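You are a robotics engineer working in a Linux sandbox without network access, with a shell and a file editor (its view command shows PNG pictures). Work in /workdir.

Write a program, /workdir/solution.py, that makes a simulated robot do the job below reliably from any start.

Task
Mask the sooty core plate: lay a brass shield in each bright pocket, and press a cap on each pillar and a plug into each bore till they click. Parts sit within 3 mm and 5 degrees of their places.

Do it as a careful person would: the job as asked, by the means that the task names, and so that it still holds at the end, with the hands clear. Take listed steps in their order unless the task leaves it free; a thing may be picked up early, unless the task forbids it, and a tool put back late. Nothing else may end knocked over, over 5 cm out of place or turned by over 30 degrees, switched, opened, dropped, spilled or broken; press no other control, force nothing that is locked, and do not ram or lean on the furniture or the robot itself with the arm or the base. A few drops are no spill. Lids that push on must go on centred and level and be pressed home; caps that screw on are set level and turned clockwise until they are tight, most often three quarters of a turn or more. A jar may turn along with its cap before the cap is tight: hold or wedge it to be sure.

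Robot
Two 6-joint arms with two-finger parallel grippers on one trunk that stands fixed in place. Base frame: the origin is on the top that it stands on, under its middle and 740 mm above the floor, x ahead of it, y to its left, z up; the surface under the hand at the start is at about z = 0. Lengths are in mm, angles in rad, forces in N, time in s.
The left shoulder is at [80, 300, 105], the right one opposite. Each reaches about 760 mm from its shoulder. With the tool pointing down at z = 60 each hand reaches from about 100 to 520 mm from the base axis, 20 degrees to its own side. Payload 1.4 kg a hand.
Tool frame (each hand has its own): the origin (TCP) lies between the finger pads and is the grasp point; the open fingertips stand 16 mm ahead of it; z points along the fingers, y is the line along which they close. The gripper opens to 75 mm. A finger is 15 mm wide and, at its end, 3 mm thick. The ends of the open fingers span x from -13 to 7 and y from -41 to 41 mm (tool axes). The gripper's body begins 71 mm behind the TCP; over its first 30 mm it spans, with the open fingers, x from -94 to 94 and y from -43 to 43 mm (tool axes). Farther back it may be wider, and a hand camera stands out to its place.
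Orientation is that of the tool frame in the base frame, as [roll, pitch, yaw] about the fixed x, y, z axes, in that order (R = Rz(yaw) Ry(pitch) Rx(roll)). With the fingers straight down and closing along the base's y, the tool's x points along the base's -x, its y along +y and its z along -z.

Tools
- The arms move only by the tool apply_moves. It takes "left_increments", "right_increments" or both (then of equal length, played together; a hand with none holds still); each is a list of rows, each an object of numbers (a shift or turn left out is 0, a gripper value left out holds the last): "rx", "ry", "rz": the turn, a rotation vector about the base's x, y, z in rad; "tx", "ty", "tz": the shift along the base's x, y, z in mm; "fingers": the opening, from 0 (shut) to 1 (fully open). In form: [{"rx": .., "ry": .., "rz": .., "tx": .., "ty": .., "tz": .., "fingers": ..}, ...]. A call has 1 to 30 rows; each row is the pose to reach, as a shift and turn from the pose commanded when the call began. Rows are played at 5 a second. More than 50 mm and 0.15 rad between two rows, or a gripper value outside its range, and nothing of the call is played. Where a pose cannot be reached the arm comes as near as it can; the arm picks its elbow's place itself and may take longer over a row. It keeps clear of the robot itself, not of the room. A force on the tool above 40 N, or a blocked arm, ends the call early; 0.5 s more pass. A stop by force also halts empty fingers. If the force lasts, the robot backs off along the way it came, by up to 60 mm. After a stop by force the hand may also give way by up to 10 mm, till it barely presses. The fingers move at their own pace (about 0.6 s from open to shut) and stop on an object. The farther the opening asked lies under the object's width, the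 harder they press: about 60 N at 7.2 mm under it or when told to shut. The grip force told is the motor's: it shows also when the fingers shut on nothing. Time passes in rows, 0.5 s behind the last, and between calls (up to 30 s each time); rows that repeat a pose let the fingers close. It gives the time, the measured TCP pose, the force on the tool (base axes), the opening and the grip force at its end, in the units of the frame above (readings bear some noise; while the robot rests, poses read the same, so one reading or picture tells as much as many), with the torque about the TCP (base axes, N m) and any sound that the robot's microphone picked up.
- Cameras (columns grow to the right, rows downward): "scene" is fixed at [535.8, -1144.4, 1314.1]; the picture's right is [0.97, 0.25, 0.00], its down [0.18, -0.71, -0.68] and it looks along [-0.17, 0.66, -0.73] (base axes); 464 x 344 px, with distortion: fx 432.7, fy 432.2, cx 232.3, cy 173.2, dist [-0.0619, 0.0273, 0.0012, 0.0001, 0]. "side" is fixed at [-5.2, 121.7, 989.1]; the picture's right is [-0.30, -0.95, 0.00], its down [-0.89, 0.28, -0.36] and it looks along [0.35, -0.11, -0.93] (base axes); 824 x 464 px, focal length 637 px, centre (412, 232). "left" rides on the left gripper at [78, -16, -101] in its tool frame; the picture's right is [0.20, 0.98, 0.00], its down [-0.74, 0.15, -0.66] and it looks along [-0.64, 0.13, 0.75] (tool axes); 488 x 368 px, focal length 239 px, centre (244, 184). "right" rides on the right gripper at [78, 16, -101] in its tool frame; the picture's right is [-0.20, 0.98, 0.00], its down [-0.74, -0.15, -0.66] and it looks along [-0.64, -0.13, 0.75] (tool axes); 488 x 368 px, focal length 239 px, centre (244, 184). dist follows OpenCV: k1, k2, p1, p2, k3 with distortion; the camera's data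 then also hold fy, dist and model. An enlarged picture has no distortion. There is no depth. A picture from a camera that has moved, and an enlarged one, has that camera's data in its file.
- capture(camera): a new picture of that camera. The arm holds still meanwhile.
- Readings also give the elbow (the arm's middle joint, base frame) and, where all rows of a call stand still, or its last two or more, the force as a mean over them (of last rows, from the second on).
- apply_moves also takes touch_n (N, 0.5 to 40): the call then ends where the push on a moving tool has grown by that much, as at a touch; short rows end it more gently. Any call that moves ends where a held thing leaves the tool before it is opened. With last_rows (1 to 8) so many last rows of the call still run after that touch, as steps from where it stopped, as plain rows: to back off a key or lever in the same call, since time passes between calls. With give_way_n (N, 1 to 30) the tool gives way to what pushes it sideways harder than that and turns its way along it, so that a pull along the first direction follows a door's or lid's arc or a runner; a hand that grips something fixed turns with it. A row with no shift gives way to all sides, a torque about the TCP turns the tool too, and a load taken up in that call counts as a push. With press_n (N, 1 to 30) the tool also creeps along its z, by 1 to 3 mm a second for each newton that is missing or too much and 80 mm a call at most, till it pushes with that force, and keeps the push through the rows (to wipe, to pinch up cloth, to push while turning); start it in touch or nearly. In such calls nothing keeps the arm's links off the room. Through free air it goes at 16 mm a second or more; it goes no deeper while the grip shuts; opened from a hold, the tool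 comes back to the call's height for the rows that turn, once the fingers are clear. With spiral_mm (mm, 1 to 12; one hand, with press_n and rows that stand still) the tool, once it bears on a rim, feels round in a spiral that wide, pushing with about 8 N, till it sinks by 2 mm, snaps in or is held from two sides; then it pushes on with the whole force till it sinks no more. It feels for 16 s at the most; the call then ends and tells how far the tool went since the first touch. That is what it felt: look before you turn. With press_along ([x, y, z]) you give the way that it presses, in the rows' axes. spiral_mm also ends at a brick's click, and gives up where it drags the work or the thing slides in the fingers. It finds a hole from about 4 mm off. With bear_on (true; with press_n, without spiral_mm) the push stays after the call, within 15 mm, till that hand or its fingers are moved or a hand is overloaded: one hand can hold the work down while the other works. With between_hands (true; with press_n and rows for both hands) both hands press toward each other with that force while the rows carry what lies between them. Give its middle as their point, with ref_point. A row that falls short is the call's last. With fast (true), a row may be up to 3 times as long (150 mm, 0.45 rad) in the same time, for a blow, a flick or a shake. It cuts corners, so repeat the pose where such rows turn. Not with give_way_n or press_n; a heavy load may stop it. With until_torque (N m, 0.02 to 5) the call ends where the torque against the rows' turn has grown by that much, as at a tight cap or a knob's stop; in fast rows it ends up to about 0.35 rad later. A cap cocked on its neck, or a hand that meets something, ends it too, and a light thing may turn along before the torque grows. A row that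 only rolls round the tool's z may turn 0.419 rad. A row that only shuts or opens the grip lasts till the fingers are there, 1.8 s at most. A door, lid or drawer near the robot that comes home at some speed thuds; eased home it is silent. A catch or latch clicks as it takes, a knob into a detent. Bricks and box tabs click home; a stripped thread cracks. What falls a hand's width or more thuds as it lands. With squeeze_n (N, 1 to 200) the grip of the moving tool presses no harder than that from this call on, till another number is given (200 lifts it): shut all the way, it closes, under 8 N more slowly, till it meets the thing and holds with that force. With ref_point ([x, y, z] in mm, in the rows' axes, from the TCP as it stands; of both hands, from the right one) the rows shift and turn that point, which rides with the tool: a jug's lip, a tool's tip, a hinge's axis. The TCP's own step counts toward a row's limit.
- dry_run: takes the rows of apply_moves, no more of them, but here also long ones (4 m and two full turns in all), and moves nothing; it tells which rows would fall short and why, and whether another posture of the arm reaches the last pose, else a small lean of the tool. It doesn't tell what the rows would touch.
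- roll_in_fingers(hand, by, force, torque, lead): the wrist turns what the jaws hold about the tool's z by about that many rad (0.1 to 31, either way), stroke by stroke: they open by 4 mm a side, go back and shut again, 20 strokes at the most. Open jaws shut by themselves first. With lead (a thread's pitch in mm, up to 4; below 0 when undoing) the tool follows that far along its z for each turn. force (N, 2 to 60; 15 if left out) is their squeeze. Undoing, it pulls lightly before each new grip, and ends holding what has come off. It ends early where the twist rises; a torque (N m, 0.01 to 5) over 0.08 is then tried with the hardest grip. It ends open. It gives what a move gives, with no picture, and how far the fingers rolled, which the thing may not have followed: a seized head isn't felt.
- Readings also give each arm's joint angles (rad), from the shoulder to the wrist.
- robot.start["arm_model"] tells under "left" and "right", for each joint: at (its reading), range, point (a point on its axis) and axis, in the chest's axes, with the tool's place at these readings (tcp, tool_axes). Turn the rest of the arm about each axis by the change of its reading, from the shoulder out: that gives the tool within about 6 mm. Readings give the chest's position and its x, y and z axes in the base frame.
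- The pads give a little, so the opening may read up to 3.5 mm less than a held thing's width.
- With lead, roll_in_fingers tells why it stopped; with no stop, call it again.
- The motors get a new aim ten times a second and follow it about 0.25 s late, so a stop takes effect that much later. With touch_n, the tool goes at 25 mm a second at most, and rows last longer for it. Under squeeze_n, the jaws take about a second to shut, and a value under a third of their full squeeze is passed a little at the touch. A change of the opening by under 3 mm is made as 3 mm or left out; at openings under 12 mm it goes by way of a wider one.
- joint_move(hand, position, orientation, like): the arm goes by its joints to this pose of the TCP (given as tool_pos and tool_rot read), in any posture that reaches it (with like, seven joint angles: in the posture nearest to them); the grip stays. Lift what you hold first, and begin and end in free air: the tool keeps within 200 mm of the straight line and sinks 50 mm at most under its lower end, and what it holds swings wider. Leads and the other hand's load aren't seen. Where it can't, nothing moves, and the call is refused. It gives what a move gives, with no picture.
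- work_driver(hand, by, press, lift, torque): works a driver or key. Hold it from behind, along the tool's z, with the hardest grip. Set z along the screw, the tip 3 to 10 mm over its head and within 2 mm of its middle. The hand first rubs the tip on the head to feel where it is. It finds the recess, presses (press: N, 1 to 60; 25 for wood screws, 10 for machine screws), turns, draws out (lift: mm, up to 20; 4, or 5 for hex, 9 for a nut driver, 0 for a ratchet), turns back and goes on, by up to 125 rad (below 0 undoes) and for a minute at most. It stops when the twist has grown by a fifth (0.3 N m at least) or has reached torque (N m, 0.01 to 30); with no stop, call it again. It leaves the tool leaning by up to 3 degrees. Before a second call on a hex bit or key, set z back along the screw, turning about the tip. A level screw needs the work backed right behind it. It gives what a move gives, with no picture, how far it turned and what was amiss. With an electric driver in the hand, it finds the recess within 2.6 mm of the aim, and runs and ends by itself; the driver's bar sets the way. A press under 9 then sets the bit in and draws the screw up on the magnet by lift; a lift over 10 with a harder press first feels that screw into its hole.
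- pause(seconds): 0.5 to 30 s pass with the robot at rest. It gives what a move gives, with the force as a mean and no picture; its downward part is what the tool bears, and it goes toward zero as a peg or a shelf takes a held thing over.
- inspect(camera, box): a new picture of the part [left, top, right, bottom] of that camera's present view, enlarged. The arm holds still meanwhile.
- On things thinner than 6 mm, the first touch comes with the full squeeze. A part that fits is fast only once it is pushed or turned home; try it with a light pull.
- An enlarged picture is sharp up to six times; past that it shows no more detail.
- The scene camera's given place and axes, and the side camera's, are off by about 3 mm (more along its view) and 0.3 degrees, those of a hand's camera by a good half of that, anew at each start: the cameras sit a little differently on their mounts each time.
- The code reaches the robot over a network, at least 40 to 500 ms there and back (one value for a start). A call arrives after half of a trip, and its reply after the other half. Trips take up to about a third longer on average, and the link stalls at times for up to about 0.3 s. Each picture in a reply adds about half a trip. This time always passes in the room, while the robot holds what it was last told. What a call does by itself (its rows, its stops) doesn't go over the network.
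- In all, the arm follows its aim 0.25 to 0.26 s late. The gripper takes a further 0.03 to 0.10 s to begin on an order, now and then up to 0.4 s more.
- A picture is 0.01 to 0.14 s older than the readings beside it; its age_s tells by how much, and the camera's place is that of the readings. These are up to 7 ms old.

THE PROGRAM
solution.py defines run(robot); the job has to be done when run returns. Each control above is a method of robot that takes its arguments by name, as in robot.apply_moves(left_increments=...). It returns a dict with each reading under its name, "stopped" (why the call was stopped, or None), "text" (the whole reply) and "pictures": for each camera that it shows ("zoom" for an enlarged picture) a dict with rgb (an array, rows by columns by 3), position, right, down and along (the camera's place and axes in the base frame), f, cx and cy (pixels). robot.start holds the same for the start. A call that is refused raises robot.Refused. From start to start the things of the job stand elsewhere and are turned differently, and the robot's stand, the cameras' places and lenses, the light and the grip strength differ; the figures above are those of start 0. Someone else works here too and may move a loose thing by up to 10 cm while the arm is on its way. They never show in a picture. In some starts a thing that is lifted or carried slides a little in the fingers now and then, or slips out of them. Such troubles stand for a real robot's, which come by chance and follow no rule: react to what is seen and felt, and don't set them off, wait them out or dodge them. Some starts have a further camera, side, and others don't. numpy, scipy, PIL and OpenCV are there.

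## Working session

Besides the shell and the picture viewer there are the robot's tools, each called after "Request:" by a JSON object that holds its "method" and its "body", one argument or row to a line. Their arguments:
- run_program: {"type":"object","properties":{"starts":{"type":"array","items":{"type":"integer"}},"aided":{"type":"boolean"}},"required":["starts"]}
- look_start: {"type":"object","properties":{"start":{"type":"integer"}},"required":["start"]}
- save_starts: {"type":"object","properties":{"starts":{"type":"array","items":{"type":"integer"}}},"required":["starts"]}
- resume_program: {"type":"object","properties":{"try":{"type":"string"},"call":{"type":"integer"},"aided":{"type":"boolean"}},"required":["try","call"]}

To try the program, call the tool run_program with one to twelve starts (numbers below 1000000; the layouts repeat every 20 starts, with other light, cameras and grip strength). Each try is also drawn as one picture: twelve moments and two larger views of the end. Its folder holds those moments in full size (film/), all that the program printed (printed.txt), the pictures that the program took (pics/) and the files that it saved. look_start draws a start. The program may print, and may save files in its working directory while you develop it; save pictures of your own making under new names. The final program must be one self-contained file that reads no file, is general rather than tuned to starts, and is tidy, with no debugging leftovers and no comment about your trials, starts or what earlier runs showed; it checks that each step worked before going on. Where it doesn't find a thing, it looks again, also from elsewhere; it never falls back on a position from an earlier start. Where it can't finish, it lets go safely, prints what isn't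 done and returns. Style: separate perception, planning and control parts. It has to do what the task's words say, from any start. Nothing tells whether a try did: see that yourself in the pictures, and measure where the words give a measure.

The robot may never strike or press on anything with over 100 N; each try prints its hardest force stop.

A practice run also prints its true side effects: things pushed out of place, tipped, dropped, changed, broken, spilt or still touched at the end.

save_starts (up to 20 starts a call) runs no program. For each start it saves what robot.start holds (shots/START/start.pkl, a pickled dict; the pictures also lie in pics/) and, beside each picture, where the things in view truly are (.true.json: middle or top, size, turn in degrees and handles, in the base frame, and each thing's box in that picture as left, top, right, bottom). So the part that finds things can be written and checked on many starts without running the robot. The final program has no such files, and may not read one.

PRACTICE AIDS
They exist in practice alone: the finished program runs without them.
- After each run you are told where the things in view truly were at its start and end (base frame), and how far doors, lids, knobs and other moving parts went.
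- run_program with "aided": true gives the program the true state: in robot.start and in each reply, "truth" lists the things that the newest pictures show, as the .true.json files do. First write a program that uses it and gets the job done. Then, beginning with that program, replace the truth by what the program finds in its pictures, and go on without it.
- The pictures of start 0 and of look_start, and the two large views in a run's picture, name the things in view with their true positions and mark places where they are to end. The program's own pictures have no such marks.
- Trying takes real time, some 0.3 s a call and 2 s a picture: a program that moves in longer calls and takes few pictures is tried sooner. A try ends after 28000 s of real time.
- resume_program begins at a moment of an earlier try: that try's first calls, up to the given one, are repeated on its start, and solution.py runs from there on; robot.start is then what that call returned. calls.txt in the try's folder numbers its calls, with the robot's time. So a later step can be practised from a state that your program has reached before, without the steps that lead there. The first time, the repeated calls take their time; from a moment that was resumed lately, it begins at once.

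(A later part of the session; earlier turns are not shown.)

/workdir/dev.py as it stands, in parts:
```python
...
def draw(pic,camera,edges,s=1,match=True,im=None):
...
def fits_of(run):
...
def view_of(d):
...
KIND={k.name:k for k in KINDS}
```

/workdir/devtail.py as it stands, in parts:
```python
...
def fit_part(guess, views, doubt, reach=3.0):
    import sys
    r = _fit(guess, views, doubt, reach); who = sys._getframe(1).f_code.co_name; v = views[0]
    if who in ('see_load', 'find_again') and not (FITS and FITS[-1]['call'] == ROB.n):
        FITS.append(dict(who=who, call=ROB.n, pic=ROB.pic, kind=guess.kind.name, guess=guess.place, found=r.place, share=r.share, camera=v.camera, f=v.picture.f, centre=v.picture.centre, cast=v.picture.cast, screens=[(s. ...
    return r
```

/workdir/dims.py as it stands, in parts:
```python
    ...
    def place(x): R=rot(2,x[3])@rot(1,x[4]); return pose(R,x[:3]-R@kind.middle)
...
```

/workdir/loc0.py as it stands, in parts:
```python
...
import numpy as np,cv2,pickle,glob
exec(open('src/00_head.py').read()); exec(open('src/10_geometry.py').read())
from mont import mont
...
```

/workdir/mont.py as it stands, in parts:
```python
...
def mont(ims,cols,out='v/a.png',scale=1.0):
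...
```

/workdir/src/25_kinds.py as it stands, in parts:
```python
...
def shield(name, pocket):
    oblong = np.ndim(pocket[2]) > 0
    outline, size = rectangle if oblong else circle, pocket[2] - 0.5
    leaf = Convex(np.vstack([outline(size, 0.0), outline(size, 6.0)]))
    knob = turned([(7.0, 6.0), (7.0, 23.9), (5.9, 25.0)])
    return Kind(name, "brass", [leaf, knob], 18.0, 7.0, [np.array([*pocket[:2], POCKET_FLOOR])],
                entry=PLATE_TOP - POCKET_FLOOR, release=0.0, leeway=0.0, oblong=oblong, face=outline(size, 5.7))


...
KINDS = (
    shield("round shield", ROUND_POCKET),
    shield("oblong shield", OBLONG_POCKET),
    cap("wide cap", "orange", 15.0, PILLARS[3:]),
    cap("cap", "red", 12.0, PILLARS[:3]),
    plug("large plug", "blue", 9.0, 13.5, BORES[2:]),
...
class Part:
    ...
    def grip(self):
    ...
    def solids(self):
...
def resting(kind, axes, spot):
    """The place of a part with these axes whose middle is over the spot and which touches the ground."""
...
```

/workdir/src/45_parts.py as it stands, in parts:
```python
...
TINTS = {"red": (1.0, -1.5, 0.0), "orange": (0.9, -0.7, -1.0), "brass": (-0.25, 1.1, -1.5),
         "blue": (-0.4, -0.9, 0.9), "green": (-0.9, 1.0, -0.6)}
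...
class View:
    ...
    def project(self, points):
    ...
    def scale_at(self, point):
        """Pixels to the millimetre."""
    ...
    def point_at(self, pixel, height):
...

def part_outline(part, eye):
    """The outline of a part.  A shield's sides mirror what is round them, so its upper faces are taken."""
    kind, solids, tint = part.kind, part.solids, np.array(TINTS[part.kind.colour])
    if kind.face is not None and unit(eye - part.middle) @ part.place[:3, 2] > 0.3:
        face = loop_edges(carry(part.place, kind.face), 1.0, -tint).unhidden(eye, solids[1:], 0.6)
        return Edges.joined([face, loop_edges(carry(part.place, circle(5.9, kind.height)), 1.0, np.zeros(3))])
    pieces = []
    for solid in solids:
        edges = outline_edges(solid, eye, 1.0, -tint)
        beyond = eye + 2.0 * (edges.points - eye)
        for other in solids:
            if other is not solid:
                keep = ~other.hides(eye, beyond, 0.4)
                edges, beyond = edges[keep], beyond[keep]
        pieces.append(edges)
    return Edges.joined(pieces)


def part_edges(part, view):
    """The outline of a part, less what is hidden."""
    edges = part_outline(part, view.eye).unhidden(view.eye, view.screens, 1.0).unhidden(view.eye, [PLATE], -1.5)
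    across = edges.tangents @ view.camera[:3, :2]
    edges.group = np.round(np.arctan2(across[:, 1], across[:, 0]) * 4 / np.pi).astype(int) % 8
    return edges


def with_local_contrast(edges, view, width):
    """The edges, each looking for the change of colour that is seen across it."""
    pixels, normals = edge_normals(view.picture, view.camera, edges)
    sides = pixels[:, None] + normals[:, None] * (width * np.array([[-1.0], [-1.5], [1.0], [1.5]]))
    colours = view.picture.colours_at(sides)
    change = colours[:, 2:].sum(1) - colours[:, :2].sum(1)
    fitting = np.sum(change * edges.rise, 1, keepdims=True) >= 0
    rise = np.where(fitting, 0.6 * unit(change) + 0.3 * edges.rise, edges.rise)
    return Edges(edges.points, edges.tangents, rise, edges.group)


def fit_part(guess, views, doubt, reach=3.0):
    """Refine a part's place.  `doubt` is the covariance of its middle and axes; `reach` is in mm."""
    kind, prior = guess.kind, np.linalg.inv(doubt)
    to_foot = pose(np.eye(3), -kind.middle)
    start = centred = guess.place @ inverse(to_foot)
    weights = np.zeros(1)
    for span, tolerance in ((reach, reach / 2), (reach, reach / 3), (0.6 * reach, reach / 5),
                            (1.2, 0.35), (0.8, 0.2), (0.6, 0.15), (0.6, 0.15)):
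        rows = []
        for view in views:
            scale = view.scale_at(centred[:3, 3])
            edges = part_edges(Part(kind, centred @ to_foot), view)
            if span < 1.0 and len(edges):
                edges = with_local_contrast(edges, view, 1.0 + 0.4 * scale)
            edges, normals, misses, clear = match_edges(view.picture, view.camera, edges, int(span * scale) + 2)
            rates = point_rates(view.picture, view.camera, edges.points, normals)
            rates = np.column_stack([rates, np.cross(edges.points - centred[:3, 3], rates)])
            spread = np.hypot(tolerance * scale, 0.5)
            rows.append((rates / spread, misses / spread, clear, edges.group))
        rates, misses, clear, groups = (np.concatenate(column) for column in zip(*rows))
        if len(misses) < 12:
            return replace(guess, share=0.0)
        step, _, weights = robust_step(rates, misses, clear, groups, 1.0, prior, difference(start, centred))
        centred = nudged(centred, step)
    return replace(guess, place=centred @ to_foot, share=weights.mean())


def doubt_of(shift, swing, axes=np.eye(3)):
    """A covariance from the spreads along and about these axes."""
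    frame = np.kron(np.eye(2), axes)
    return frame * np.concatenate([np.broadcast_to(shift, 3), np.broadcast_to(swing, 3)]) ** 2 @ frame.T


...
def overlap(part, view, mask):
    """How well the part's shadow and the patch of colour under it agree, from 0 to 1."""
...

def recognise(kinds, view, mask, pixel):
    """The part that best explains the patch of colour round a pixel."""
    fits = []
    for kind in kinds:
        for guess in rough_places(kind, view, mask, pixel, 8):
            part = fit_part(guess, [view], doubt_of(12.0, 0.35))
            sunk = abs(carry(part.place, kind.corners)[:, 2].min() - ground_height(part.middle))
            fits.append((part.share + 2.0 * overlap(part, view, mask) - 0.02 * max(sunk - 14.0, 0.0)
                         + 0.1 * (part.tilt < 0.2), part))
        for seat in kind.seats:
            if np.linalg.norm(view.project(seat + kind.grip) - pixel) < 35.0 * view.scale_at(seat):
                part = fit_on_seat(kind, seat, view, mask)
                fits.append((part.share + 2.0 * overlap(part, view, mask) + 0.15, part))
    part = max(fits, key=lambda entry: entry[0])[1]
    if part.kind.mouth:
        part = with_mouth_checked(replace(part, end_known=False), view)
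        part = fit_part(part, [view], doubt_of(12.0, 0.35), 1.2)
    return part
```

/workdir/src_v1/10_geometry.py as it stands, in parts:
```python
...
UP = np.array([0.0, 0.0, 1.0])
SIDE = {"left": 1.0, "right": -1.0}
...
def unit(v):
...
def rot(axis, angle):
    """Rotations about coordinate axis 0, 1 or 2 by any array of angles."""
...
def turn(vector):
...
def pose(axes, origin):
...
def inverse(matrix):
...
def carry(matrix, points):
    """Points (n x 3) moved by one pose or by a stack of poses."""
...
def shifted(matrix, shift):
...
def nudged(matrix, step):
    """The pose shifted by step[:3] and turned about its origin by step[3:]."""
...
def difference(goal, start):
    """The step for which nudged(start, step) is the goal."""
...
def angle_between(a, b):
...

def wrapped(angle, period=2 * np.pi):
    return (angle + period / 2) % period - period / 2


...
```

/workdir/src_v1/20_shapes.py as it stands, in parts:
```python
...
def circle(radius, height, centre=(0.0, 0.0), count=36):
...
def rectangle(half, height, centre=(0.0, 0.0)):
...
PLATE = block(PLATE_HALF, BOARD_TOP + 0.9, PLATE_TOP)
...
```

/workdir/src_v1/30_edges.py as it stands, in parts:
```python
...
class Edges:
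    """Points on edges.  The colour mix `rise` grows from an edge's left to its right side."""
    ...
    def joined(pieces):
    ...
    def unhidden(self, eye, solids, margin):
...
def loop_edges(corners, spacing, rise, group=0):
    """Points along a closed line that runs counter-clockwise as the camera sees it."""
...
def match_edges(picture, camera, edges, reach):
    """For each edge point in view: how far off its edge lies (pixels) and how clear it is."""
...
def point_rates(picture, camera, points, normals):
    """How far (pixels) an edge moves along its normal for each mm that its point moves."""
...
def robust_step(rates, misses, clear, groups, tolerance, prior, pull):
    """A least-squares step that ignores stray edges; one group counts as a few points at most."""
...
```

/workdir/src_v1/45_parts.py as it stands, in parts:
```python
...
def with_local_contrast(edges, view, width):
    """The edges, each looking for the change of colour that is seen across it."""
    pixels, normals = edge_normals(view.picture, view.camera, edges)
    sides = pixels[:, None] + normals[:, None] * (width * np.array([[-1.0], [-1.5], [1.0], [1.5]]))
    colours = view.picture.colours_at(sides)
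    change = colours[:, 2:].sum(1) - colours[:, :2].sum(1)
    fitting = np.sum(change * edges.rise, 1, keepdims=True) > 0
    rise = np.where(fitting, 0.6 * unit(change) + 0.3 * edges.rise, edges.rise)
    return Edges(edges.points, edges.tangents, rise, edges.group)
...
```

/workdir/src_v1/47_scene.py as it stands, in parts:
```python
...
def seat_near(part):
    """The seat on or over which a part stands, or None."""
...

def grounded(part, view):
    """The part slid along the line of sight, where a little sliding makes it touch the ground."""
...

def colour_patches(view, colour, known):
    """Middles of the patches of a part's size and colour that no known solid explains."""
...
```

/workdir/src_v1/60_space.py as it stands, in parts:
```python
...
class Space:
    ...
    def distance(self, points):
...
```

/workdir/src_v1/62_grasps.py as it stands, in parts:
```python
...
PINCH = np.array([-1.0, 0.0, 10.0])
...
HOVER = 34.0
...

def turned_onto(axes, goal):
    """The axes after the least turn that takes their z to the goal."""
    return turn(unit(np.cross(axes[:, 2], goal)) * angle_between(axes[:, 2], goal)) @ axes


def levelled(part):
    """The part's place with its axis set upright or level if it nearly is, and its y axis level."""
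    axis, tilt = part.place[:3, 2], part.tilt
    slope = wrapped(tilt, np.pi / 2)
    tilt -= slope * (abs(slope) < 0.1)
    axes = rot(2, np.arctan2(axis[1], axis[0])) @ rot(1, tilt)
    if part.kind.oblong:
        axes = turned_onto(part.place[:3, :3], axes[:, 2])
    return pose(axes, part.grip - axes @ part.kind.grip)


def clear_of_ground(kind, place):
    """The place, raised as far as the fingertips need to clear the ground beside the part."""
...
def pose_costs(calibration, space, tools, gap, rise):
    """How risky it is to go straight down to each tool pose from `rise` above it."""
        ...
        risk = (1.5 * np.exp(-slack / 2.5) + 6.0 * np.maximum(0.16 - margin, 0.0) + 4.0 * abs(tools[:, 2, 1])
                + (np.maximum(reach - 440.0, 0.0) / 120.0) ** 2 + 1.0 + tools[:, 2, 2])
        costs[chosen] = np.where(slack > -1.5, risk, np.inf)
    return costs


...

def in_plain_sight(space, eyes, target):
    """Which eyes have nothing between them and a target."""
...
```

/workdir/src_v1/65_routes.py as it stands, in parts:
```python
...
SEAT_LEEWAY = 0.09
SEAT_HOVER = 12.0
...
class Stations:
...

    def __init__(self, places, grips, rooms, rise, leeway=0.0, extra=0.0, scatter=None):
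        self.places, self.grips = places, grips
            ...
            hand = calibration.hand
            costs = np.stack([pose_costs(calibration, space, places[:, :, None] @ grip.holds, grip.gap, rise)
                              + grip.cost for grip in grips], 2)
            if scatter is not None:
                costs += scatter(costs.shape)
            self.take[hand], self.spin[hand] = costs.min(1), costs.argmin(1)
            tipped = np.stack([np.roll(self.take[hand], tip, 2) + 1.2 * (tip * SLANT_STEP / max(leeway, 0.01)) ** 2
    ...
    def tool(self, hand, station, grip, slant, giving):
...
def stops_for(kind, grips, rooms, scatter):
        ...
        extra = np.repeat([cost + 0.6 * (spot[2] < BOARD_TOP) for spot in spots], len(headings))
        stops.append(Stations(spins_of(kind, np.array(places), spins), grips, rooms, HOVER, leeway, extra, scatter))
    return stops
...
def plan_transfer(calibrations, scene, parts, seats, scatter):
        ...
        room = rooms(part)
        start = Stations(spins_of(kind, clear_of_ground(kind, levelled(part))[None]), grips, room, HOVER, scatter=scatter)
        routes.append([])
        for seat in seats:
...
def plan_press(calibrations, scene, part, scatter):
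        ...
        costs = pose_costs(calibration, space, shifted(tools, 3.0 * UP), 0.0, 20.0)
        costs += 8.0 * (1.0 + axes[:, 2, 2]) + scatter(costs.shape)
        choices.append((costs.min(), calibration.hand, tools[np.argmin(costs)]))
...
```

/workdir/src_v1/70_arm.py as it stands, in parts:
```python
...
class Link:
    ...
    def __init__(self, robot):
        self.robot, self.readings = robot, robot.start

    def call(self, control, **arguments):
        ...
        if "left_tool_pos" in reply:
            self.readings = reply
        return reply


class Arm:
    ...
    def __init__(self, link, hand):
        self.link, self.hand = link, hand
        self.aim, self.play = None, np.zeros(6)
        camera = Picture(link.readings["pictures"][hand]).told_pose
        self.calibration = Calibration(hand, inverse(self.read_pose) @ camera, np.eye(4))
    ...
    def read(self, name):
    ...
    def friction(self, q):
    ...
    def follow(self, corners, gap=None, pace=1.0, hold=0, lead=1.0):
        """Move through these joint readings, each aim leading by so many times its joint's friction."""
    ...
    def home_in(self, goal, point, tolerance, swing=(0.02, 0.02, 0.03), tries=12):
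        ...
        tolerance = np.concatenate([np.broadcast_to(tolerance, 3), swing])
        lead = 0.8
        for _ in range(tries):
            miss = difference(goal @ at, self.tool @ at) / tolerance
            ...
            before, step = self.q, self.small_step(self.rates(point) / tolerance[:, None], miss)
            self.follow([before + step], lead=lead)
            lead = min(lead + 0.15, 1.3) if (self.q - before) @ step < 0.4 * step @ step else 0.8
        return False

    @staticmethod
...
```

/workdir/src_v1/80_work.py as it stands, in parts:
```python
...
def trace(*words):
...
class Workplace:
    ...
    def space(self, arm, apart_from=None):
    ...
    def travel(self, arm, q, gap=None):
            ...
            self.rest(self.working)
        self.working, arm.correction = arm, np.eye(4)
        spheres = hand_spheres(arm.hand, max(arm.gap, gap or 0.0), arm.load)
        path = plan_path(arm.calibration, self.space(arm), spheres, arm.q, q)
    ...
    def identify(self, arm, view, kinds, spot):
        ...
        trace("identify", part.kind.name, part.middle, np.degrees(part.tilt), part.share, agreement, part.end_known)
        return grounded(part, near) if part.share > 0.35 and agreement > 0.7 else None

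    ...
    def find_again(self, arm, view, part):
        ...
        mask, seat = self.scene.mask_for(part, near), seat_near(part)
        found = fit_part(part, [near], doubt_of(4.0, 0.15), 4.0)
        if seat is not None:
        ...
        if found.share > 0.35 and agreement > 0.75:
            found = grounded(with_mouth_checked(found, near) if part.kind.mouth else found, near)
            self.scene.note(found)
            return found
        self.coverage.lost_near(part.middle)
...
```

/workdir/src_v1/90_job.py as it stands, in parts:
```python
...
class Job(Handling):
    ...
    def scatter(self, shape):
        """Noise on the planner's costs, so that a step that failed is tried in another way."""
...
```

View /workdir/v/a.png

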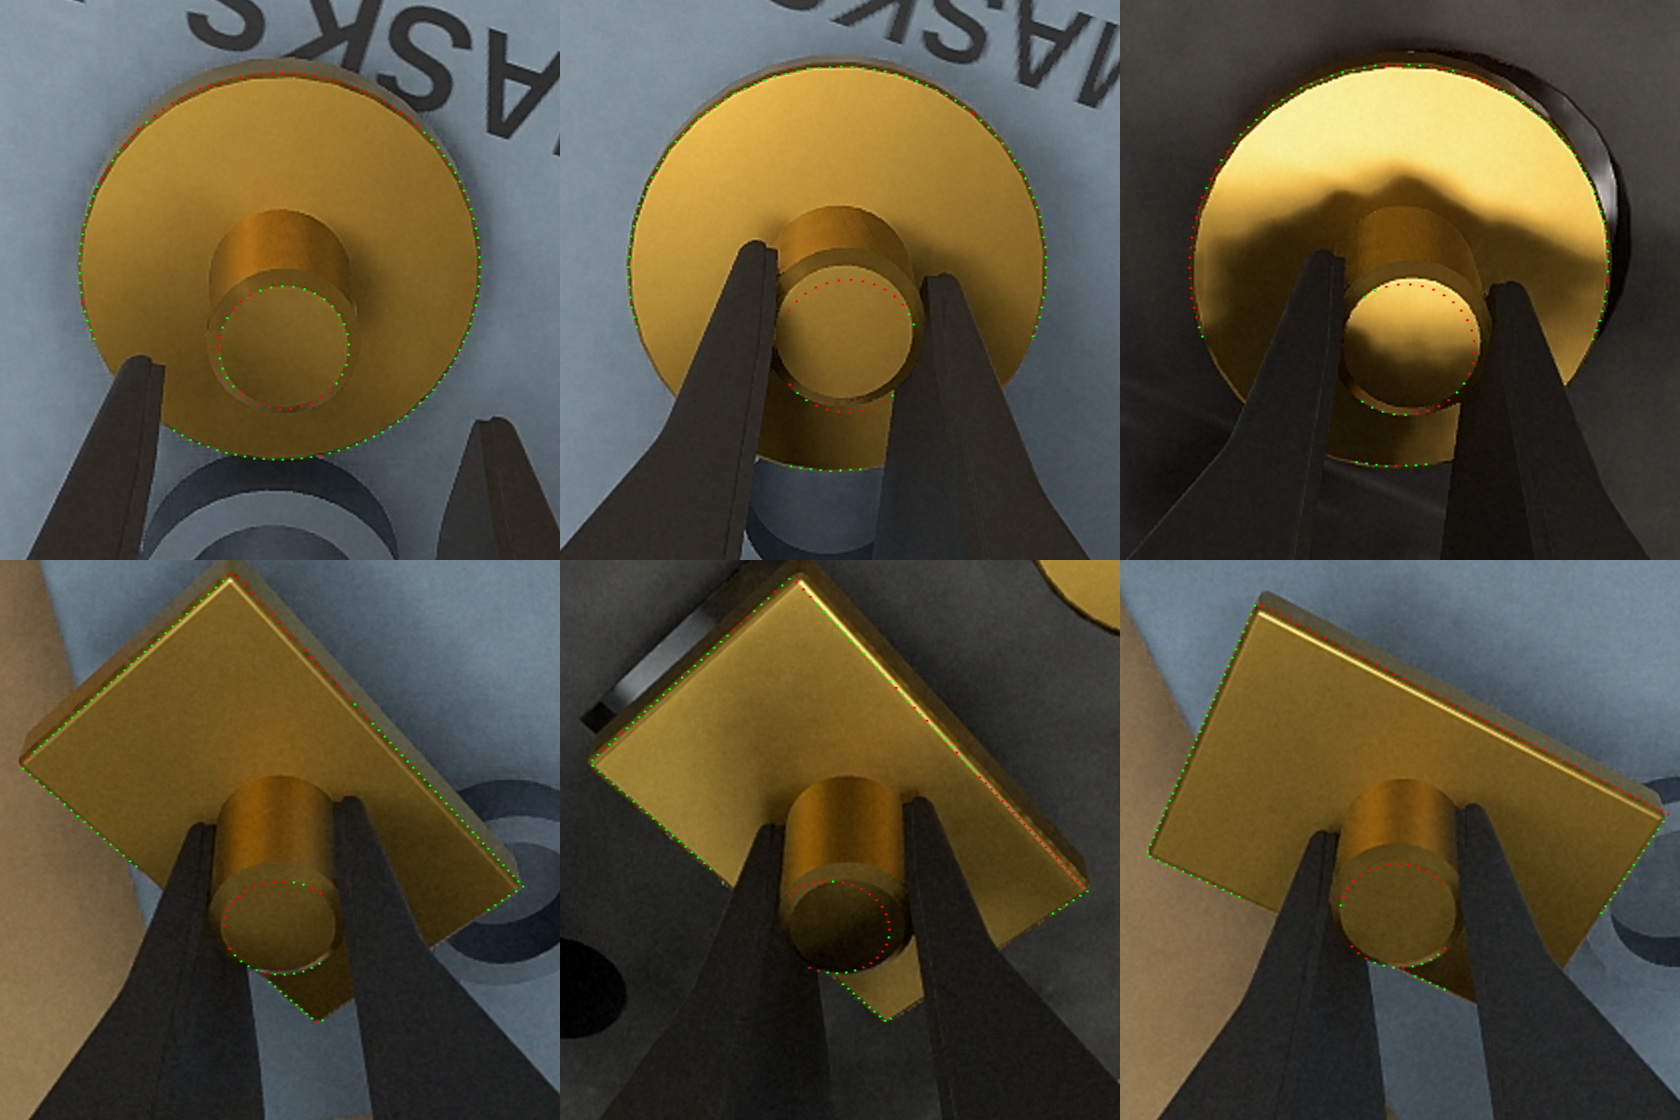

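```bash
cd /workdir; python - <<'EOF'
def sub(f,a,b):
    s=open(f).read(); assert a in s,(f,a); open(f,'w').write(s.replace(a,b))
sub('src/45_parts.py','''        face = loop_edges(carry(part.place, kind.face), 1.0, -tint).unhidden(eye, solids[1:], 0.6)
        return Edges.joined([face, loop_edges(carry(part.place, circle(5.9, kind.height)), 1.0, np.zeros(3))])
''','''        return loop_edges(carry(part.place, kind.face), 1.0, -tint).unhidden(eye, solids[1:], 0.6)
''')
sub('src/45_parts.py',"keepdims=True) >= 0","keepdims=True) > 0")
sub('src/45_parts.py',"so its upper faces are taken","so its upper face is taken")
EOF
cat > sh2.py <<'EOF'
from dev import *
np.set_printoptions(precision=2,suppress=True,linewidth=200)
D=[d for d in fits_of(sys.argv[1]) if 'shield' in d['kind']]
inset=float(sys.argv[2])
KINDS[0].face=circle(20-inset,5.8); KINDS[1].face=rectangle(np.array([25,16.])-inset,5.8)
ims=[]; rng=np.random.default_rng(0); rel=None
for d in D:
    v=view_of(d); k=KIND[d['kind']]; R=[]
    axes=turned_onto(d['guess'][:3,:3],UP) if d['who'][0]=='f' else v.camera[:3,:3]@rel
    for t in range(6):
        g=Part(k,pose(axes,d['guess'][:3,3]+rng.normal(size=3)*(t>0)*1.2))
        f=fit_part(g,[v],doubt_of(2.0,(0.0005,.0005,.1)),3.0); R.append(f)
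    f=max(R,key=lambda r:r.share)
    if d['who'][0]=='f': rel=v.camera[:3,:3].T@f.place[:3,:3]
    cam=[(r.place[:3,3]-v.eye)@v.camera[:3,:3] for r in [f]+R]
    print(d['pic'],d['who'][:3],d['kind'][:3],'foot',f.place[:3,3],'tilt %.1f share %.2f'%(np.degrees(f.tilt),f.share),'cam',cam[0],'spread',np.std(cam,0))
    if str(d['pic']) in sys.argv[3:]:
        c=v.project(f.middle); im=draw(v.picture,v.camera,with_local_contrast(part_edges(f,v),v,3),2)
        x,y=(2*c).astype(int); ims.append(im[max(y-300,0):y+260,max(x-280,0):x+280])
if ims: mont(ims,3)
EOF
python sh2.py 011_start0 0.25 48 51 54 61 71 74
```

```text
28 fin rou foot [-95.02 260.11  14.04] tilt 0.0 share 0.62 cam [ -2.29 -38.89 181.76] spread [0.   0.01 0.06]
30 see rou foot [-95.69 259.69  45.34] tilt 9.7 share 0.54 cam [  0.16 -22.38 152.41] spread [0.01 0.04 0.12]
33 see rou foot [  0.78 -24.58  40.35] tilt 2.6 share 0.41 cam [ -0.08 -23.39 152.2 ] spread [0.01 0.05 0.14]
36 see rou foot [  0.01 -26.77  38.47] tilt 1.5 share 0.46 cam [ -0.42 -23.15 152.44] spread [0.03 0.2  0.63]
39 see rou foot [  0.51 -26.77  35.81] tilt 1.1 share 0.46 cam [ -0.08 -24.27 155.46] spread [0.02 0.23 0.81]
42 see rou foot [  1.   -26.84  36.41] tilt 0.8 share 0.48 cam [ -0.1  -24.14 154.99] spread [0.01 0.12 0.43]
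44 fin rou foot [  1.13 -27.29  34.85] tilt 0.0 share 0.52 cam [  2.01 -37.28 174.95] spread [0.01 0.03 0.2 ]
46 fin obl foot [  48.51 -301.22   12.69] tilt 0.0 share 0.71 cam [ -1.83 -43.16 172.07] spread [0.   0.   0.03]
48 see obl foot [  50.62 -302.22   32.33] tilt 0.4 share 0.47 cam [ -2.08 -27.94 152.64] spread [0.56 1.11 2.4 ]
51 see obl foot [-0.3  25.15 44.18] tilt 1.1 share 0.70 cam [ -2.93 -25.81 147.85] spread [0.65 0.64 0.58]
54 see obl foot [ 2.04 28.4  34.85] tilt 1.0 share 0.75 cam [ -3.68 -26.41 144.47] spread [0.91 1.23 0.66]
56 fin obl foot [  47.66 -300.48   12.63] tilt 0.0 share 0.74 cam [ -2.12 -47.71 169.87] spread [0.01 0.01 0.01]
59 fin obl foot [  47.15 -300.73   12.  ] tilt 0.0 share 0.71 cam [ -1.7  -44.81 169.7 ] spread [1.39 1.02 3.45]
61 see obl foot [  48.34 -301.4    37.81] tilt 6.9 share 0.55 cam [ -0.14 -25.61 152.71] spread [1.16 0.75 1.03]
63 fin obl foot [  45.09 -302.66   12.6 ] tilt 0.0 share 0.88 cam [ -0.6  -39.74 175.53] spread [0.   0.   0.01]
66 fin obl foot [  44.92 -302.73   13.71] tilt 0.0 share 0.62 cam [ -0.11 -46.27 169.94] spread [0.   0.02 0.07]
68 see obl foot [  43.46 -303.94   43.66] tilt 0.4 share 0.87 cam [ -1.55 -24.14 149.08] spread [0.39 0.92 0.78]
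71 see obl foot [-3.45 25.92 39.55] tilt 2.3 share 0.72 cam [ -0.84 -26.5  151.22] spread [0.   0.   0.02]
74 see obl foot [ 0.69 26.91 36.16] tilt 1.7 share 0.66 cam [ -0.87 -26.5  151.28] spread [0.   0.   0.01]
77 see obl foot [ 0.34 30.37 34.33] tilt 1.1 share 0.67 cam [  0.1  -28.53 149.66] spread [0.4  0.55 0.87]
79 fin obl foot [ 0.67 27.6  29.28] tilt 0.0 share 0.56 cam [ -0.87 -48.28 174.61] spread [0.61 0.71 1.34]
```

```bash
cd /workdir; cat > sh2.py <<'EOF'
from dev import *
import dev
np.set_printoptions(precision=2,suppress=True,linewidth=200)
D=[d for d in fits_of(sys.argv[1]) if 'shield' in d['kind']]
mode=sys.argv[2]
KINDS[0].face=circle(20,5.7); KINDS[1].face=rectangle(np.array([24.8,15.8]),5.7)
def part_outline(part,eye):
    kind, solids, tint = part.kind, part.solids, np.array(TINTS[part.kind.colour])
    e=loop_edges(carry(part.place, kind.face), 1.0, -tint).unhidden(eye, solids[1:], 0.6)
    out=np.cross(e.tangents,part.place[:3,2]); wall=6*np.sum(out*unit(eye-e.points),1)
    if mode=='far' or (mode=='mix' and kind.oblong): return e[wall<0.8]
    e.points-= (wall>0.5)[:,None]*(0.35*out-0.3*part.place[:3,2])
    return e
dev.part_outline=part_outline
ims=[]; rng=np.random.default_rng(0); rel=None; last='f'
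for d in D:
    v=view_of(d); k=KIND[d['kind']]; R=[]
    if d['who'][0]=='f' or last=='f':
        g0=Part(k,pose(turned_onto(d['found'][:3,:3],UP),d['found'][:3,3]))
        if d['who'][0]=='f':
            c=g0.place[:3,3]+6*UP; p=v.point_at(v.project(c),18 if abs(c[1])>100 else 36); g0.place[:3,3]=p-6*UP
    else: g0=Part(k,v.camera@rel)
    s=unit(g0.middle-v.eye); dbt=doubt_of(2.0,(0.0005,.0005,.1)); dbt[:3,:3]=4*(np.eye(3)-np.outer(s,s))+.03**2*np.outer(s,s)
    for t in range(7):
        n=rng.normal(size=3)*(t>0)*1.2; n-=s*(n@s)
        f=fit_part(Part(k,nudged(g0.place,np.r_[n,0,0,rng.normal()*.02*(t>0)])),[v],dbt,3.0); R.append(f)
    f=max(R,key=lambda r:r.share)
    if last=='f': rel=inverse(v.camera)@f.place
    last=d['who'][0]
    cam=[(r.place[:3,3]-v.eye)@v.camera[:3,:3] for r in [f]+R]
    yaw=[np.degrees(np.arctan2(*(v.camera[:3,:3].T@r.place[:3,0])[1::-1]))*k.oblong for r in [f]+R]
    print(d['pic'],d['who'][:3],d['kind'][:3],f.place[:3,3],'sh %.2f'%(f.share),'cam',cam[0],'%.1f'%yaw[0],'spr',np.std(cam,0)[:2],'%.1f'%np.std(yaw))
    if str(d['pic']) in sys.argv[3:]:
        c=v.project(f.middle); im=draw(v.picture,v.camera,with_local_contrast(part_edges(f,v),v,3),2)
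        x,y=(2*c).astype(int); ims.append(im[max(y-300,0):y+260,max(x-280,0):x+280])
if ims: mont(ims,3)
EOF
python sh2.py 011_start0 far; echo;  python sh2.py 011_start0 all
```

```text
28 fin rou [-94.36 260.48  11.8 ] sh 0.63 cam [ -2.21 -39.43 184.05] 0.0 spr [0.01 0.01] 0.0
30 see rou [-94.04 260.46  45.16] sh 0.64 cam [  0.4  -20.77 153.24] 0.0 spr [0. 0.] 0.0
33 see rou [ -0.75 -25.68  40.48] sh 0.34 cam [  0.21 -21.78 153.13] 0.0 spr [0.1  0.03] 0.0
36 see rou [ -1.46 -27.68  38.74] sh 0.47 cam [ -0.25 -21.57 153.16] 0.0 spr [0.14 0.06] 0.0
39 see rou [ -0.23 -27.24  39.13] sh 0.43 cam [  0.11 -21.76 153.13] 0.0 spr [0.03 0.01] 0.0
42 see rou [  0.08 -27.36  39.27] sh 0.43 cam [  0.06 -21.73 153.14] 0.0 spr [0.03 0.  ] 0.0
44 fin rou [ -0.74 -28.34  29.96] sh 0.48 cam [  1.98 -37.95 180.25] 0.0 spr [0.08 0.02] 0.0
46 fin obl [  49.16 -301.27   11.79] sh 0.92 cam [ -1.77 -43.26 173.18] 40.4 spr [0. 0.] 0.0
48 see obl [  52.48 -302.27   35.51] sh 0.89 cam [ -1.84 -24.49 151.4 ] -139.3 spr [1.4  1.21] 0.0
51 see obl [-3.71 26.25 42.36] sh 0.86 cam [ -1.5  -24.58 151.39] -139.1 spr [0.01 0.  ] 0.0
54 see obl [-3.74 30.7  30.75] sh 0.86 cam [ -1.56 -24.63 151.39] -139.1 spr [0.01 0.  ] 0.0
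56 fin obl [  48.22 -300.5    11.82] sh 0.92 cam [ -2.06 -47.81 170.83] -141.0 spr [0. 0.] 0.0
59 fin obl [  47.15 -300.72   11.96] sh 0.70 cam [ -1.69 -44.83 169.72] -151.4 spr [0. 0.] 0.0
61 see obl [  46.61 -303.56   39.98] sh 0.74 cam [ -2.78 -25.17 150.42] -156.2 spr [0.84 0.38] 0.0
63 fin obl [  45.23 -302.74   12.03] sh 0.84 cam [ -0.63 -39.87 176.11] -156.3 spr [0. 0.] 0.0
66 fin obl [  45.39 -303.28   12.08] sh 0.70 cam [ -0.34 -46.8  171.62] -166.1 spr [0. 0.] 0.0
68 see obl [  43.79 -304.01   42.57] sh 0.63 cam [ -1.43 -24.61 150.11] -165.2 spr [0. 0.] 0.0
71 see obl [-3.61 26.99 40.4 ] sh 0.54 cam [ -0.67 -26.71 149.87] -165.6 spr [0.01 0.01] 0.0
74 see obl [ 0.49 28.01 37.07] sh 0.51 cam [ -0.7  -26.72 149.87] -165.6 spr [0.18 0.15] 0.5
77 see obl [-0.24 28.29 35.57] sh 0.76 cam [ -1.16 -26.4  149.9 ] -164.4 spr [0.5  1.01] 0.1
79 fin obl [ 0.33 27.13 30.29] sh 0.61 cam [ -1.36 -47.36 174.08] -164.8 spr [0. 0.] 0.0

28 fin rou [-94.56 260.4   11.72] sh 0.41 cam [ -2.23 -39.65 184.01] 0.0 spr [0.03 0.01] 0.0
30 see rou [-94.34 260.19  45.06] sh 0.45 cam [  0.22 -21.16 153.2 ] 0.0 spr [0.03 0.  ] 0.0
33 see rou [ -0.36 -25.63  40.29] sh 0.40 cam [  0.34 -22.19 153.08] 0.0 spr [0.03 0.01] 0.0
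36 see rou [ -1.19 -27.3   38.54] sh 0.40 cam [ -0.47 -22.02 153.1 ] 0.0 spr [0.14 0.01] 0.0
39 see rou [  0.04 -27.02  38.97] sh 0.33 cam [  0.02 -22.13 153.09] 0.0 spr [0.01 0.02] 0.0
42 see rou [  0.34 -27.18  39.12] sh 0.32 cam [  0.01 -22.08 153.1 ] 0.0 spr [0.02 0.02] 0.0
44 fin rou [  0.29 -27.77  29.52] sh 0.76 cam [  1.92 -39.19 180.02] 0.0 spr [0.05 0.41] 0.0
46 fin obl [  48.67 -301.69   11.57] sh 0.47 cam [ -2.26 -43.71 173.07] 40.5 spr [0.29 0.2 ] 0.5
48 see obl [  50.76 -304.02   34.6 ] sh 0.45 cam [ -3.83 -26.17 151.17] -139.0 spr [1.45 1.46] 1.1
51 see obl [-0.93 25.85 40.75] sh 0.53 cam [ -3.08 -27.38 151.04] -139.1 spr [0.75 0.88] 0.0
54 see obl [-3.9  29.98 30.43] sh 0.40 cam [ -0.91 -25.11 151.39] -139.0 spr [1.78 1.3 ] 1.3
56 fin obl [  47.76 -300.9    11.63] sh 0.48 cam [ -2.53 -48.23 170.72] -141.0 spr [0.15 0.13] 0.2
59 fin obl [  47.04 -300.63   11.91] sh 0.50 cam [ -1.64 -44.97 169.69] -151.1 spr [0.01 0.  ] 0.0
61 see obl [  46.48 -303.4    39.91] sh 0.57 cam [ -2.68 -25.37 150.39] -156.2 spr [0.81 0.42] 0.0
63 fin obl [  45.03 -302.47   11.94] sh 0.60 cam [ -0.46 -40.16 176.04] -156.4 spr [0.05 0.07] 0.2
66 fin obl [  45.37 -303.25   12.06] sh 0.47 cam [ -0.32 -46.84 171.61] -166.1 spr [0.39 0.49] 0.6
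68 see obl [  43.6  -303.98   42.45] sh 0.70 cam [ -1.51 -24.83 150.08] -165.9 spr [0.14 0.08] 0.2
71 see obl [-3.79 26.77 40.52] sh 0.47 cam [ -0.91 -26.51 149.89] -164.9 spr [0.15 0.15] 0.5
74 see obl [ 0.18 27.42 37.4 ] sh 0.50 cam [ -1.19 -26.16 149.93] -164.8 spr [0.1  0.15] 0.0
77 see obl [-0.27 28.2  35.62] sh 0.55 cam [ -1.21 -26.3  149.91] -164.1 spr [0.57 1.17] 0.2
79 fin obl [ 0.49 27.37 30.19] sh 0.34 cam [ -1.13 -47.55 174.04] -165.4 spr [0.02 0.03] 0.0
```

```bash
cd /workdir; cat > ed.py <<'EOF'
def sub(f,a,b):
    f='/workdir/src/'+f if '/' not in f else f
    s=open(f).read(); assert s.count(a)==1,(f,s.count(a),a); open(f,'w').write(s.replace(a,b))
def between(f,a,b,new):
    f='/workdir/src/'+f
    s=open(f).read(); i=s.index(a); j=s.index(b,i) if b else len(s); open(f,'w').write(s[:i]+new+s[j:])
EOF
python - <<'EOF'
from ed import *
sub('25_kinds.py',"face=outline(size, 5.7))","face=outline(size - 0.15, 5.7))")
f='45_parts.py'
sub(f,'''def part_outline(part, eye):
    """The outline of a part.  A shield's sides mirror what is round them, so its upper face is taken."""
''','''def part_outline(part, eye, far_side):
    """The outline of a part.

    A shield's sides mirror what is round them, so its upper face is taken; its near edges gleam,
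    so the far ones alone may be asked for.
    """
''')
sub(f,'''        return loop_edges(carry(part.place, kind.face), 1.0, -tint).unhidden(eye, solids[1:], 0.6)
''','''        face = loop_edges(carry(part.place, kind.face), 1.0, -tint).unhidden(eye, solids[1:], 0.6)
        nearness = np.sum(np.cross(face.tangents, part.place[:3, 2]) * unit(eye - face.points), 1)
        return face[nearness < 0.15] if far_side else face
''')
sub(f,'''def part_edges(part, view):
    """The outline of a part, less what is hidden."""
    edges = part_outline(part, view.eye).unhidden(view.eye, view.screens, 1.0).unhidden(view.eye, [PLATE], -1.5)
''','''def part_edges(part, view, far_side=False):
    """The outline of a part, less what is hidden."""
    edges = part_outline(part, view.eye, far_side)
    edges = edges.unhidden(view.eye, view.screens, 1.0).unhidden(view.eye, [PLATE], -1.5)
''')
between(f,'def fit_part(','def doubt_of','''def fit_part(guess, view, doubt, reach=3.0, far_side=False):
    """Refine a part's place.  `doubt` is the covariance of its middle and axes; `reach` is in mm."""
    kind, prior = guess.kind, np.linalg.inv(doubt)
    to_foot = pose(np.eye(3), -kind.middle)
    start = centred = guess.place @ inverse(to_foot)
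    finest = 0.15 if kind.face is None else 0.3
    for span, tolerance in ((reach, reach / 2), (reach, reach / 3), (0.6 * reach, reach / 5),
                            (1.2, 0.35), (0.8, 0.05 + finest), (0.6, finest), (0.6, finest)):
        scale = view.scale_at(centred[:3, 3])
        edges = part_edges(Part(kind, centred @ to_foot), view, far_side)
        if span < 1.0 and len(edges):
            edges = with_local_contrast(edges, view, 1.0 + 0.4 * scale)
        edges, normals, misses, clear = match_edges(view.picture, view.camera, edges, int(span * scale) + 2)
        if len(misses) < 12:
            return replace(guess, share=0.0)
        rates = point_rates(view.picture, view.camera, edges.points, normals)
        rates = np.column_stack([rates, np.cross(edges.points - centred[:3, 3], rates)])
        step, _, weights = robust_step(rates, misses, clear, edges.group, np.hypot(tolerance * scale, 0.5),
                                       prior, difference(start, centred))
        centred = nudged(centred, step)
    return replace(guess, place=centred @ to_foot, share=weights.mean())


''')
s=open('src/'+f).read().replace('[view], ','view, '); open('src/'+f,'w').write(s)
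sub(f,'''def recognise(''','''def fit_level(guess, view):
    """Refine the place of a part whose height and tilt are known."""
    return fit_part(guess, view, doubt_of((2.0, 2.0, 0.05), (0.001, 0.001, 0.1)), 2.5, guess.kind.oblong)


def fit_held(guess, view, mask, tool):
    """The part as it sits in the fingers; it may have slid down in them or, less likely, have swung."""
    kind, axes = guess.kind, tool[:3, :3]
    spin = np.pad(0.04**2 * np.outer(*2 * [guess.place[:3, 2]]), (3, 0))
    if kind.clicks:
        doubt = doubt_of((1.5, 1.0, 1.5), (0.01, 0.05, 0.01), axes)
    else:
        doubt = doubt_of((0.04, 0.04, 2.0), 0.001) + doubt_of((0.0, 0.5, 0.0), 0.0, axes)
    fits = [(fit_part(replace(guess, place=shifted(guess.place, -slide * UP)), view, doubt + spin, 2.0, kind.oblong),
             0.015 * slide) for slide in (0.0, 2.0, 4.5)]
    fits.append((fit_part(guess, view, doubt_of((6.0, 1.0, 6.0), (0.01, 0.3, 0.01), axes) + spin, 7.0), 0.25))
    return max(fits, key=lambda fit: fit[0].share + overlap(fit[0], view, mask) - fit[1])[0]


def recognise(''')
f='47_scene.py'
between(f,'def grounded(','def colour_patches','''def squared_axes(part, leeway):
    """The part's axes with its axis set upright or level, if it is that within the leeway."""
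    axis, slope = part.place[:3, 2], wrapped(part.tilt, np.pi / 2)
    tilt = part.tilt - slope * (abs(slope) < leeway)
    return turned_onto(part.place[:3, :3], (rot(2, np.arctan2(axis[1], axis[0])) @ rot(1, tilt))[:, 2])


def settled(part, view):
    """The part in the nearest place where it can rest, if that suits the picture about as well."""
    kind, seat, axes = part.kind, seat_near(part), squared_axes(part, 0.25)
    if seat is not None:
        if kind.clicks:
            return part
        heading = np.arctan2(axes[1, 0], axes[0, 0])
        sunk = replace(part, place=pose(rot(2, heading - wrapped(heading, np.pi)), seat))
        sunk = fit_part(sunk, view, doubt_of((0.3, 0.3, 0.05), (0.001, 0.001, 0.01)), 1.2)
        return sunk if sunk.share > part.share - 0.15 and np.linalg.norm(sunk.place[:3, 3] - seat) < 1.5 else part
    anchor = kind.middle if kind.face is None else kind.face.mean(0)
    pixel = view.project(carry(part.place, anchor[None])[0])
    spot = view.point_at(pixel, carry(resting(kind, axes, part.middle), anchor[None])[0, 2])
    level = replace(part, place=pose(axes, spot - axes @ anchor))
    if np.linalg.norm(level.middle - part.middle) > (4.0 if kind.clicks else 12.0):
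        return part
    if kind.clicks:
        return level
    level = fit_level(level, view)
    return level if level.share > part.share - 0.15 else part


''')
f='62_grasps.py'
between(f,'def turned_onto','def clear_of_ground','''def levelled(part):
    """The part's place with its axis set upright or level if it nearly is, and its y axis level."""
    axes = squared_axes(part, 0.1)
    if not part.kind.oblong:
        axes = rot(2, np.arctan2(axes[1, 2], axes[0, 2])) @ rot(1, angle_between(axes[:, 2], UP))
    return pose(axes, part.grip - axes @ part.kind.grip)


''')
sub('10_geometry.py','def wrapped(','''def turned_onto(axes, goal):
    """The axes after the least turn that takes their z to the goal."""
    return turn(unit(np.cross(axes[:, 2], goal)) * angle_between(axes[:, 2], goal)) @ axes


def wrapped(''')
sub(f,'''                + (np.maximum(reach - 440.0, 0.0) / 120.0) ** 2 + 1.0 + tools[:, 2, 2])
''','''                + (np.maximum(reach - 440.0, 0.0) / 120.0) ** 2 + 1.0 + tools[:, 2, 2])
        eyes, pinches = carry(shifted(tools, 0.4 * rise * UP), np.array([calibration.seat[:3, 3], PINCH])).swapaxes(0, 1)
        risk += 2.0 * ~in_plain_sight(space, eyes, pinches) + 3.0 * np.maximum(0.25 - unit(eyes - pinches)[:, 2], 0.0)
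''')
between(f,'def in_plain_sight',None,'''def in_plain_sight(space, eyes, targets):
    """Which eyes have nothing between them and their targets."""
    steps = np.array([30.0, 40.0, 50.0, 65.0, 80.0, 100.0])[:, None, None]
    return (space.distance(targets + unit(eyes - targets) * steps) > 9.0).all(0)


class Failures:
    """The tool poses at which steps failed, so that the next try is made in another way."""

    def __init__(self):
        self.poses = {hand: [] for hand in SIDE}

    def note(self, hand, tool):
        self.poses[hand].append(tool)

    def costs(self, hand, tools):
        costs = np.zeros(tools.shape[:-2])
        for failed in self.poses[hand]:
            apart = np.sum((tools[..., :3, 3] - failed[:3, 3]) ** 2, -1) / 35.0**2
            turned_by = 3.0 - np.einsum("...ij,ij->...", tools[..., :3, :3], failed[:3, :3])
            costs += 0.8 * np.exp(-apart - turned_by / 0.45**2)
        return costs
''')
f='65_routes.py'
sub(f,"def __init__(self, places, grips, rooms, rise, leeway=0.0, extra=0.0, scatter=None):","def __init__(self, places, grips, rooms, failures, rise, leeway=0.0, extra=0.0):")
sub(f,'''            costs = np.stack([pose_costs(calibration, space, places[:, :, None] @ grip.holds, grip.gap, rise)
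                              + grip.cost for grip in grips], 2)
            if scatter is not None:
                costs += scatter(costs.shape)
''','''            poses = (places[:, :, None] @ grip.holds for grip in grips)
            costs = np.stack([pose_costs(calibration, space, tools, grip.gap, rise) + failures.costs(hand, tools)
                              + grip.cost for grip, tools in zip(grips, poses)], 2)
''')
sub(f,"grips, rooms, HOVER, leeway, extra, scatter))","grips, rooms, failures, HOVER, leeway, extra))")
sub(f,"grips, room, HOVER, scatter=scatter)","grips, room, failures, HOVER)")
sub(f,'''grips, room,
                            kind.entry + SEAT_HOVER - kind.release, SEAT_LEEWAY * kind.clicks, scatter=scatter)''','''grips, room, failures,
                            kind.entry + SEAT_HOVER - kind.release, SEAT_LEEWAY * kind.clicks)''')
sub(f,"+ scatter(costs.shape)","+ failures.costs(calibration.hand, tools)")
s=open('src/'+f).read().replace('scatter','failures'); open('src/'+f,'w').write(s)
f='70_arm.py'
sub(f,'''        self.robot, self.readings = robot, robot.start
''','''        self.robot, self.readings, self.clicks = robot, robot.start, 0
''')
sub(f,'''            self.readings = reply
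''','''            self.readings = reply
        self.clicks += "snap" in str(reply.get("heard"))
''')
sub(f,'''        self.aim, self.play = None, np.zeros(6)
''','''        self.aim, self.play, self.leads = None, np.zeros(6), np.ones((2, 6))
''')
sub(f,'''        lead = 0.8
        for _ in range(tries):''','''        for _ in range(tries):''')
sub(f,'''            self.follow([before + step], lead=lead)
            lead = min(lead + 0.15, 1.3) if (self.q - before) @ step < 0.4 * step @ step else 0.8
        return False
''','''            ways = (step > 0).astype(int), np.arange(6)
            self.follow([before + step], lead=0.9 * self.leads[ways])
            short = np.sign(step) * (before + step - self.q) / self.friction(before)
            self.leads[ways] = np.clip(self.leads[ways] + 0.5 * short, 0.6, 1.7)
        return False
''')
f='80_work.py'
sub(f,'''        self.working, arm.correction = arm, np.eye(4)
''','''        self.working, arm.correction, arm.leads = arm, np.eye(4), np.ones((2, 6))
''')
sub(f,"return grounded(part, near) if","return settled(part, near) if")
sub(f,"found = fit_part(part, [near], doubt_of(4.0, 0.15), 4.0)","found = fit_part(part, near, doubt_of(4.0, 0.15), 4.0)")
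sub(f,"found = grounded(with_mouth","found = settled(with_mouth")
sub(f,'''            self.scene.note(found)
            return found''','''            trace("  settled", found.place[:3, 3], np.degrees(found.tilt), found.share)
            self.scene.note(found)
            return found''')
EOF
sed -i 's/def fit_part(guess, views, doubt, reach=3.0):/def fit_part(guess, v, doubt, reach=3.0, far_side=False):/; s/r = _fit(guess, views, doubt, reach); who = sys._getframe(1).f_code.co_name; v = views\[0\]/r = _fit(guess, v, doubt, reach, far_side); f = sys._getframe(1); names = [f.f_code.co_name, f.f_back.f_code.co_name, f.f_back.f_back.f_code.co_name]; who = ([n for n in names if n in ("see_load", "find_again", "pick")] + [""])[0]/; s/if who in (.see_load., .find_again.) and/if who and/' devtail.py; tail -8 devtail.py | cut -c1-250
```

```text
FITS = []; _fit = fit_part
def fit_part(guess, v, doubt, reach=3.0, far_side=False):
    import sys
    r = _fit(guess, v, doubt, reach, far_side); f = sys._getframe(1); names = [f.f_code.co_name, f.f_back.f_code.co_name, f.f_back.f_back.f_code.co_name]; who = ([n for n in names if n in ("see_load", "find_again", "pick")] + [""])[0]
    if who and not (FITS and FITS[-1]['call'] == ROB.n):
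        FITS.append(dict(who=who, call=ROB.n, pic=ROB.pic, kind=guess.kind.name, guess=guess.place, found=r.place, share=r.share, camera=v.camera, f=v.picture.f, centre=v.picture.centre, cast=v.picture.cast, screens=[(s.corners.astype(np.float32), s.
    return r
```

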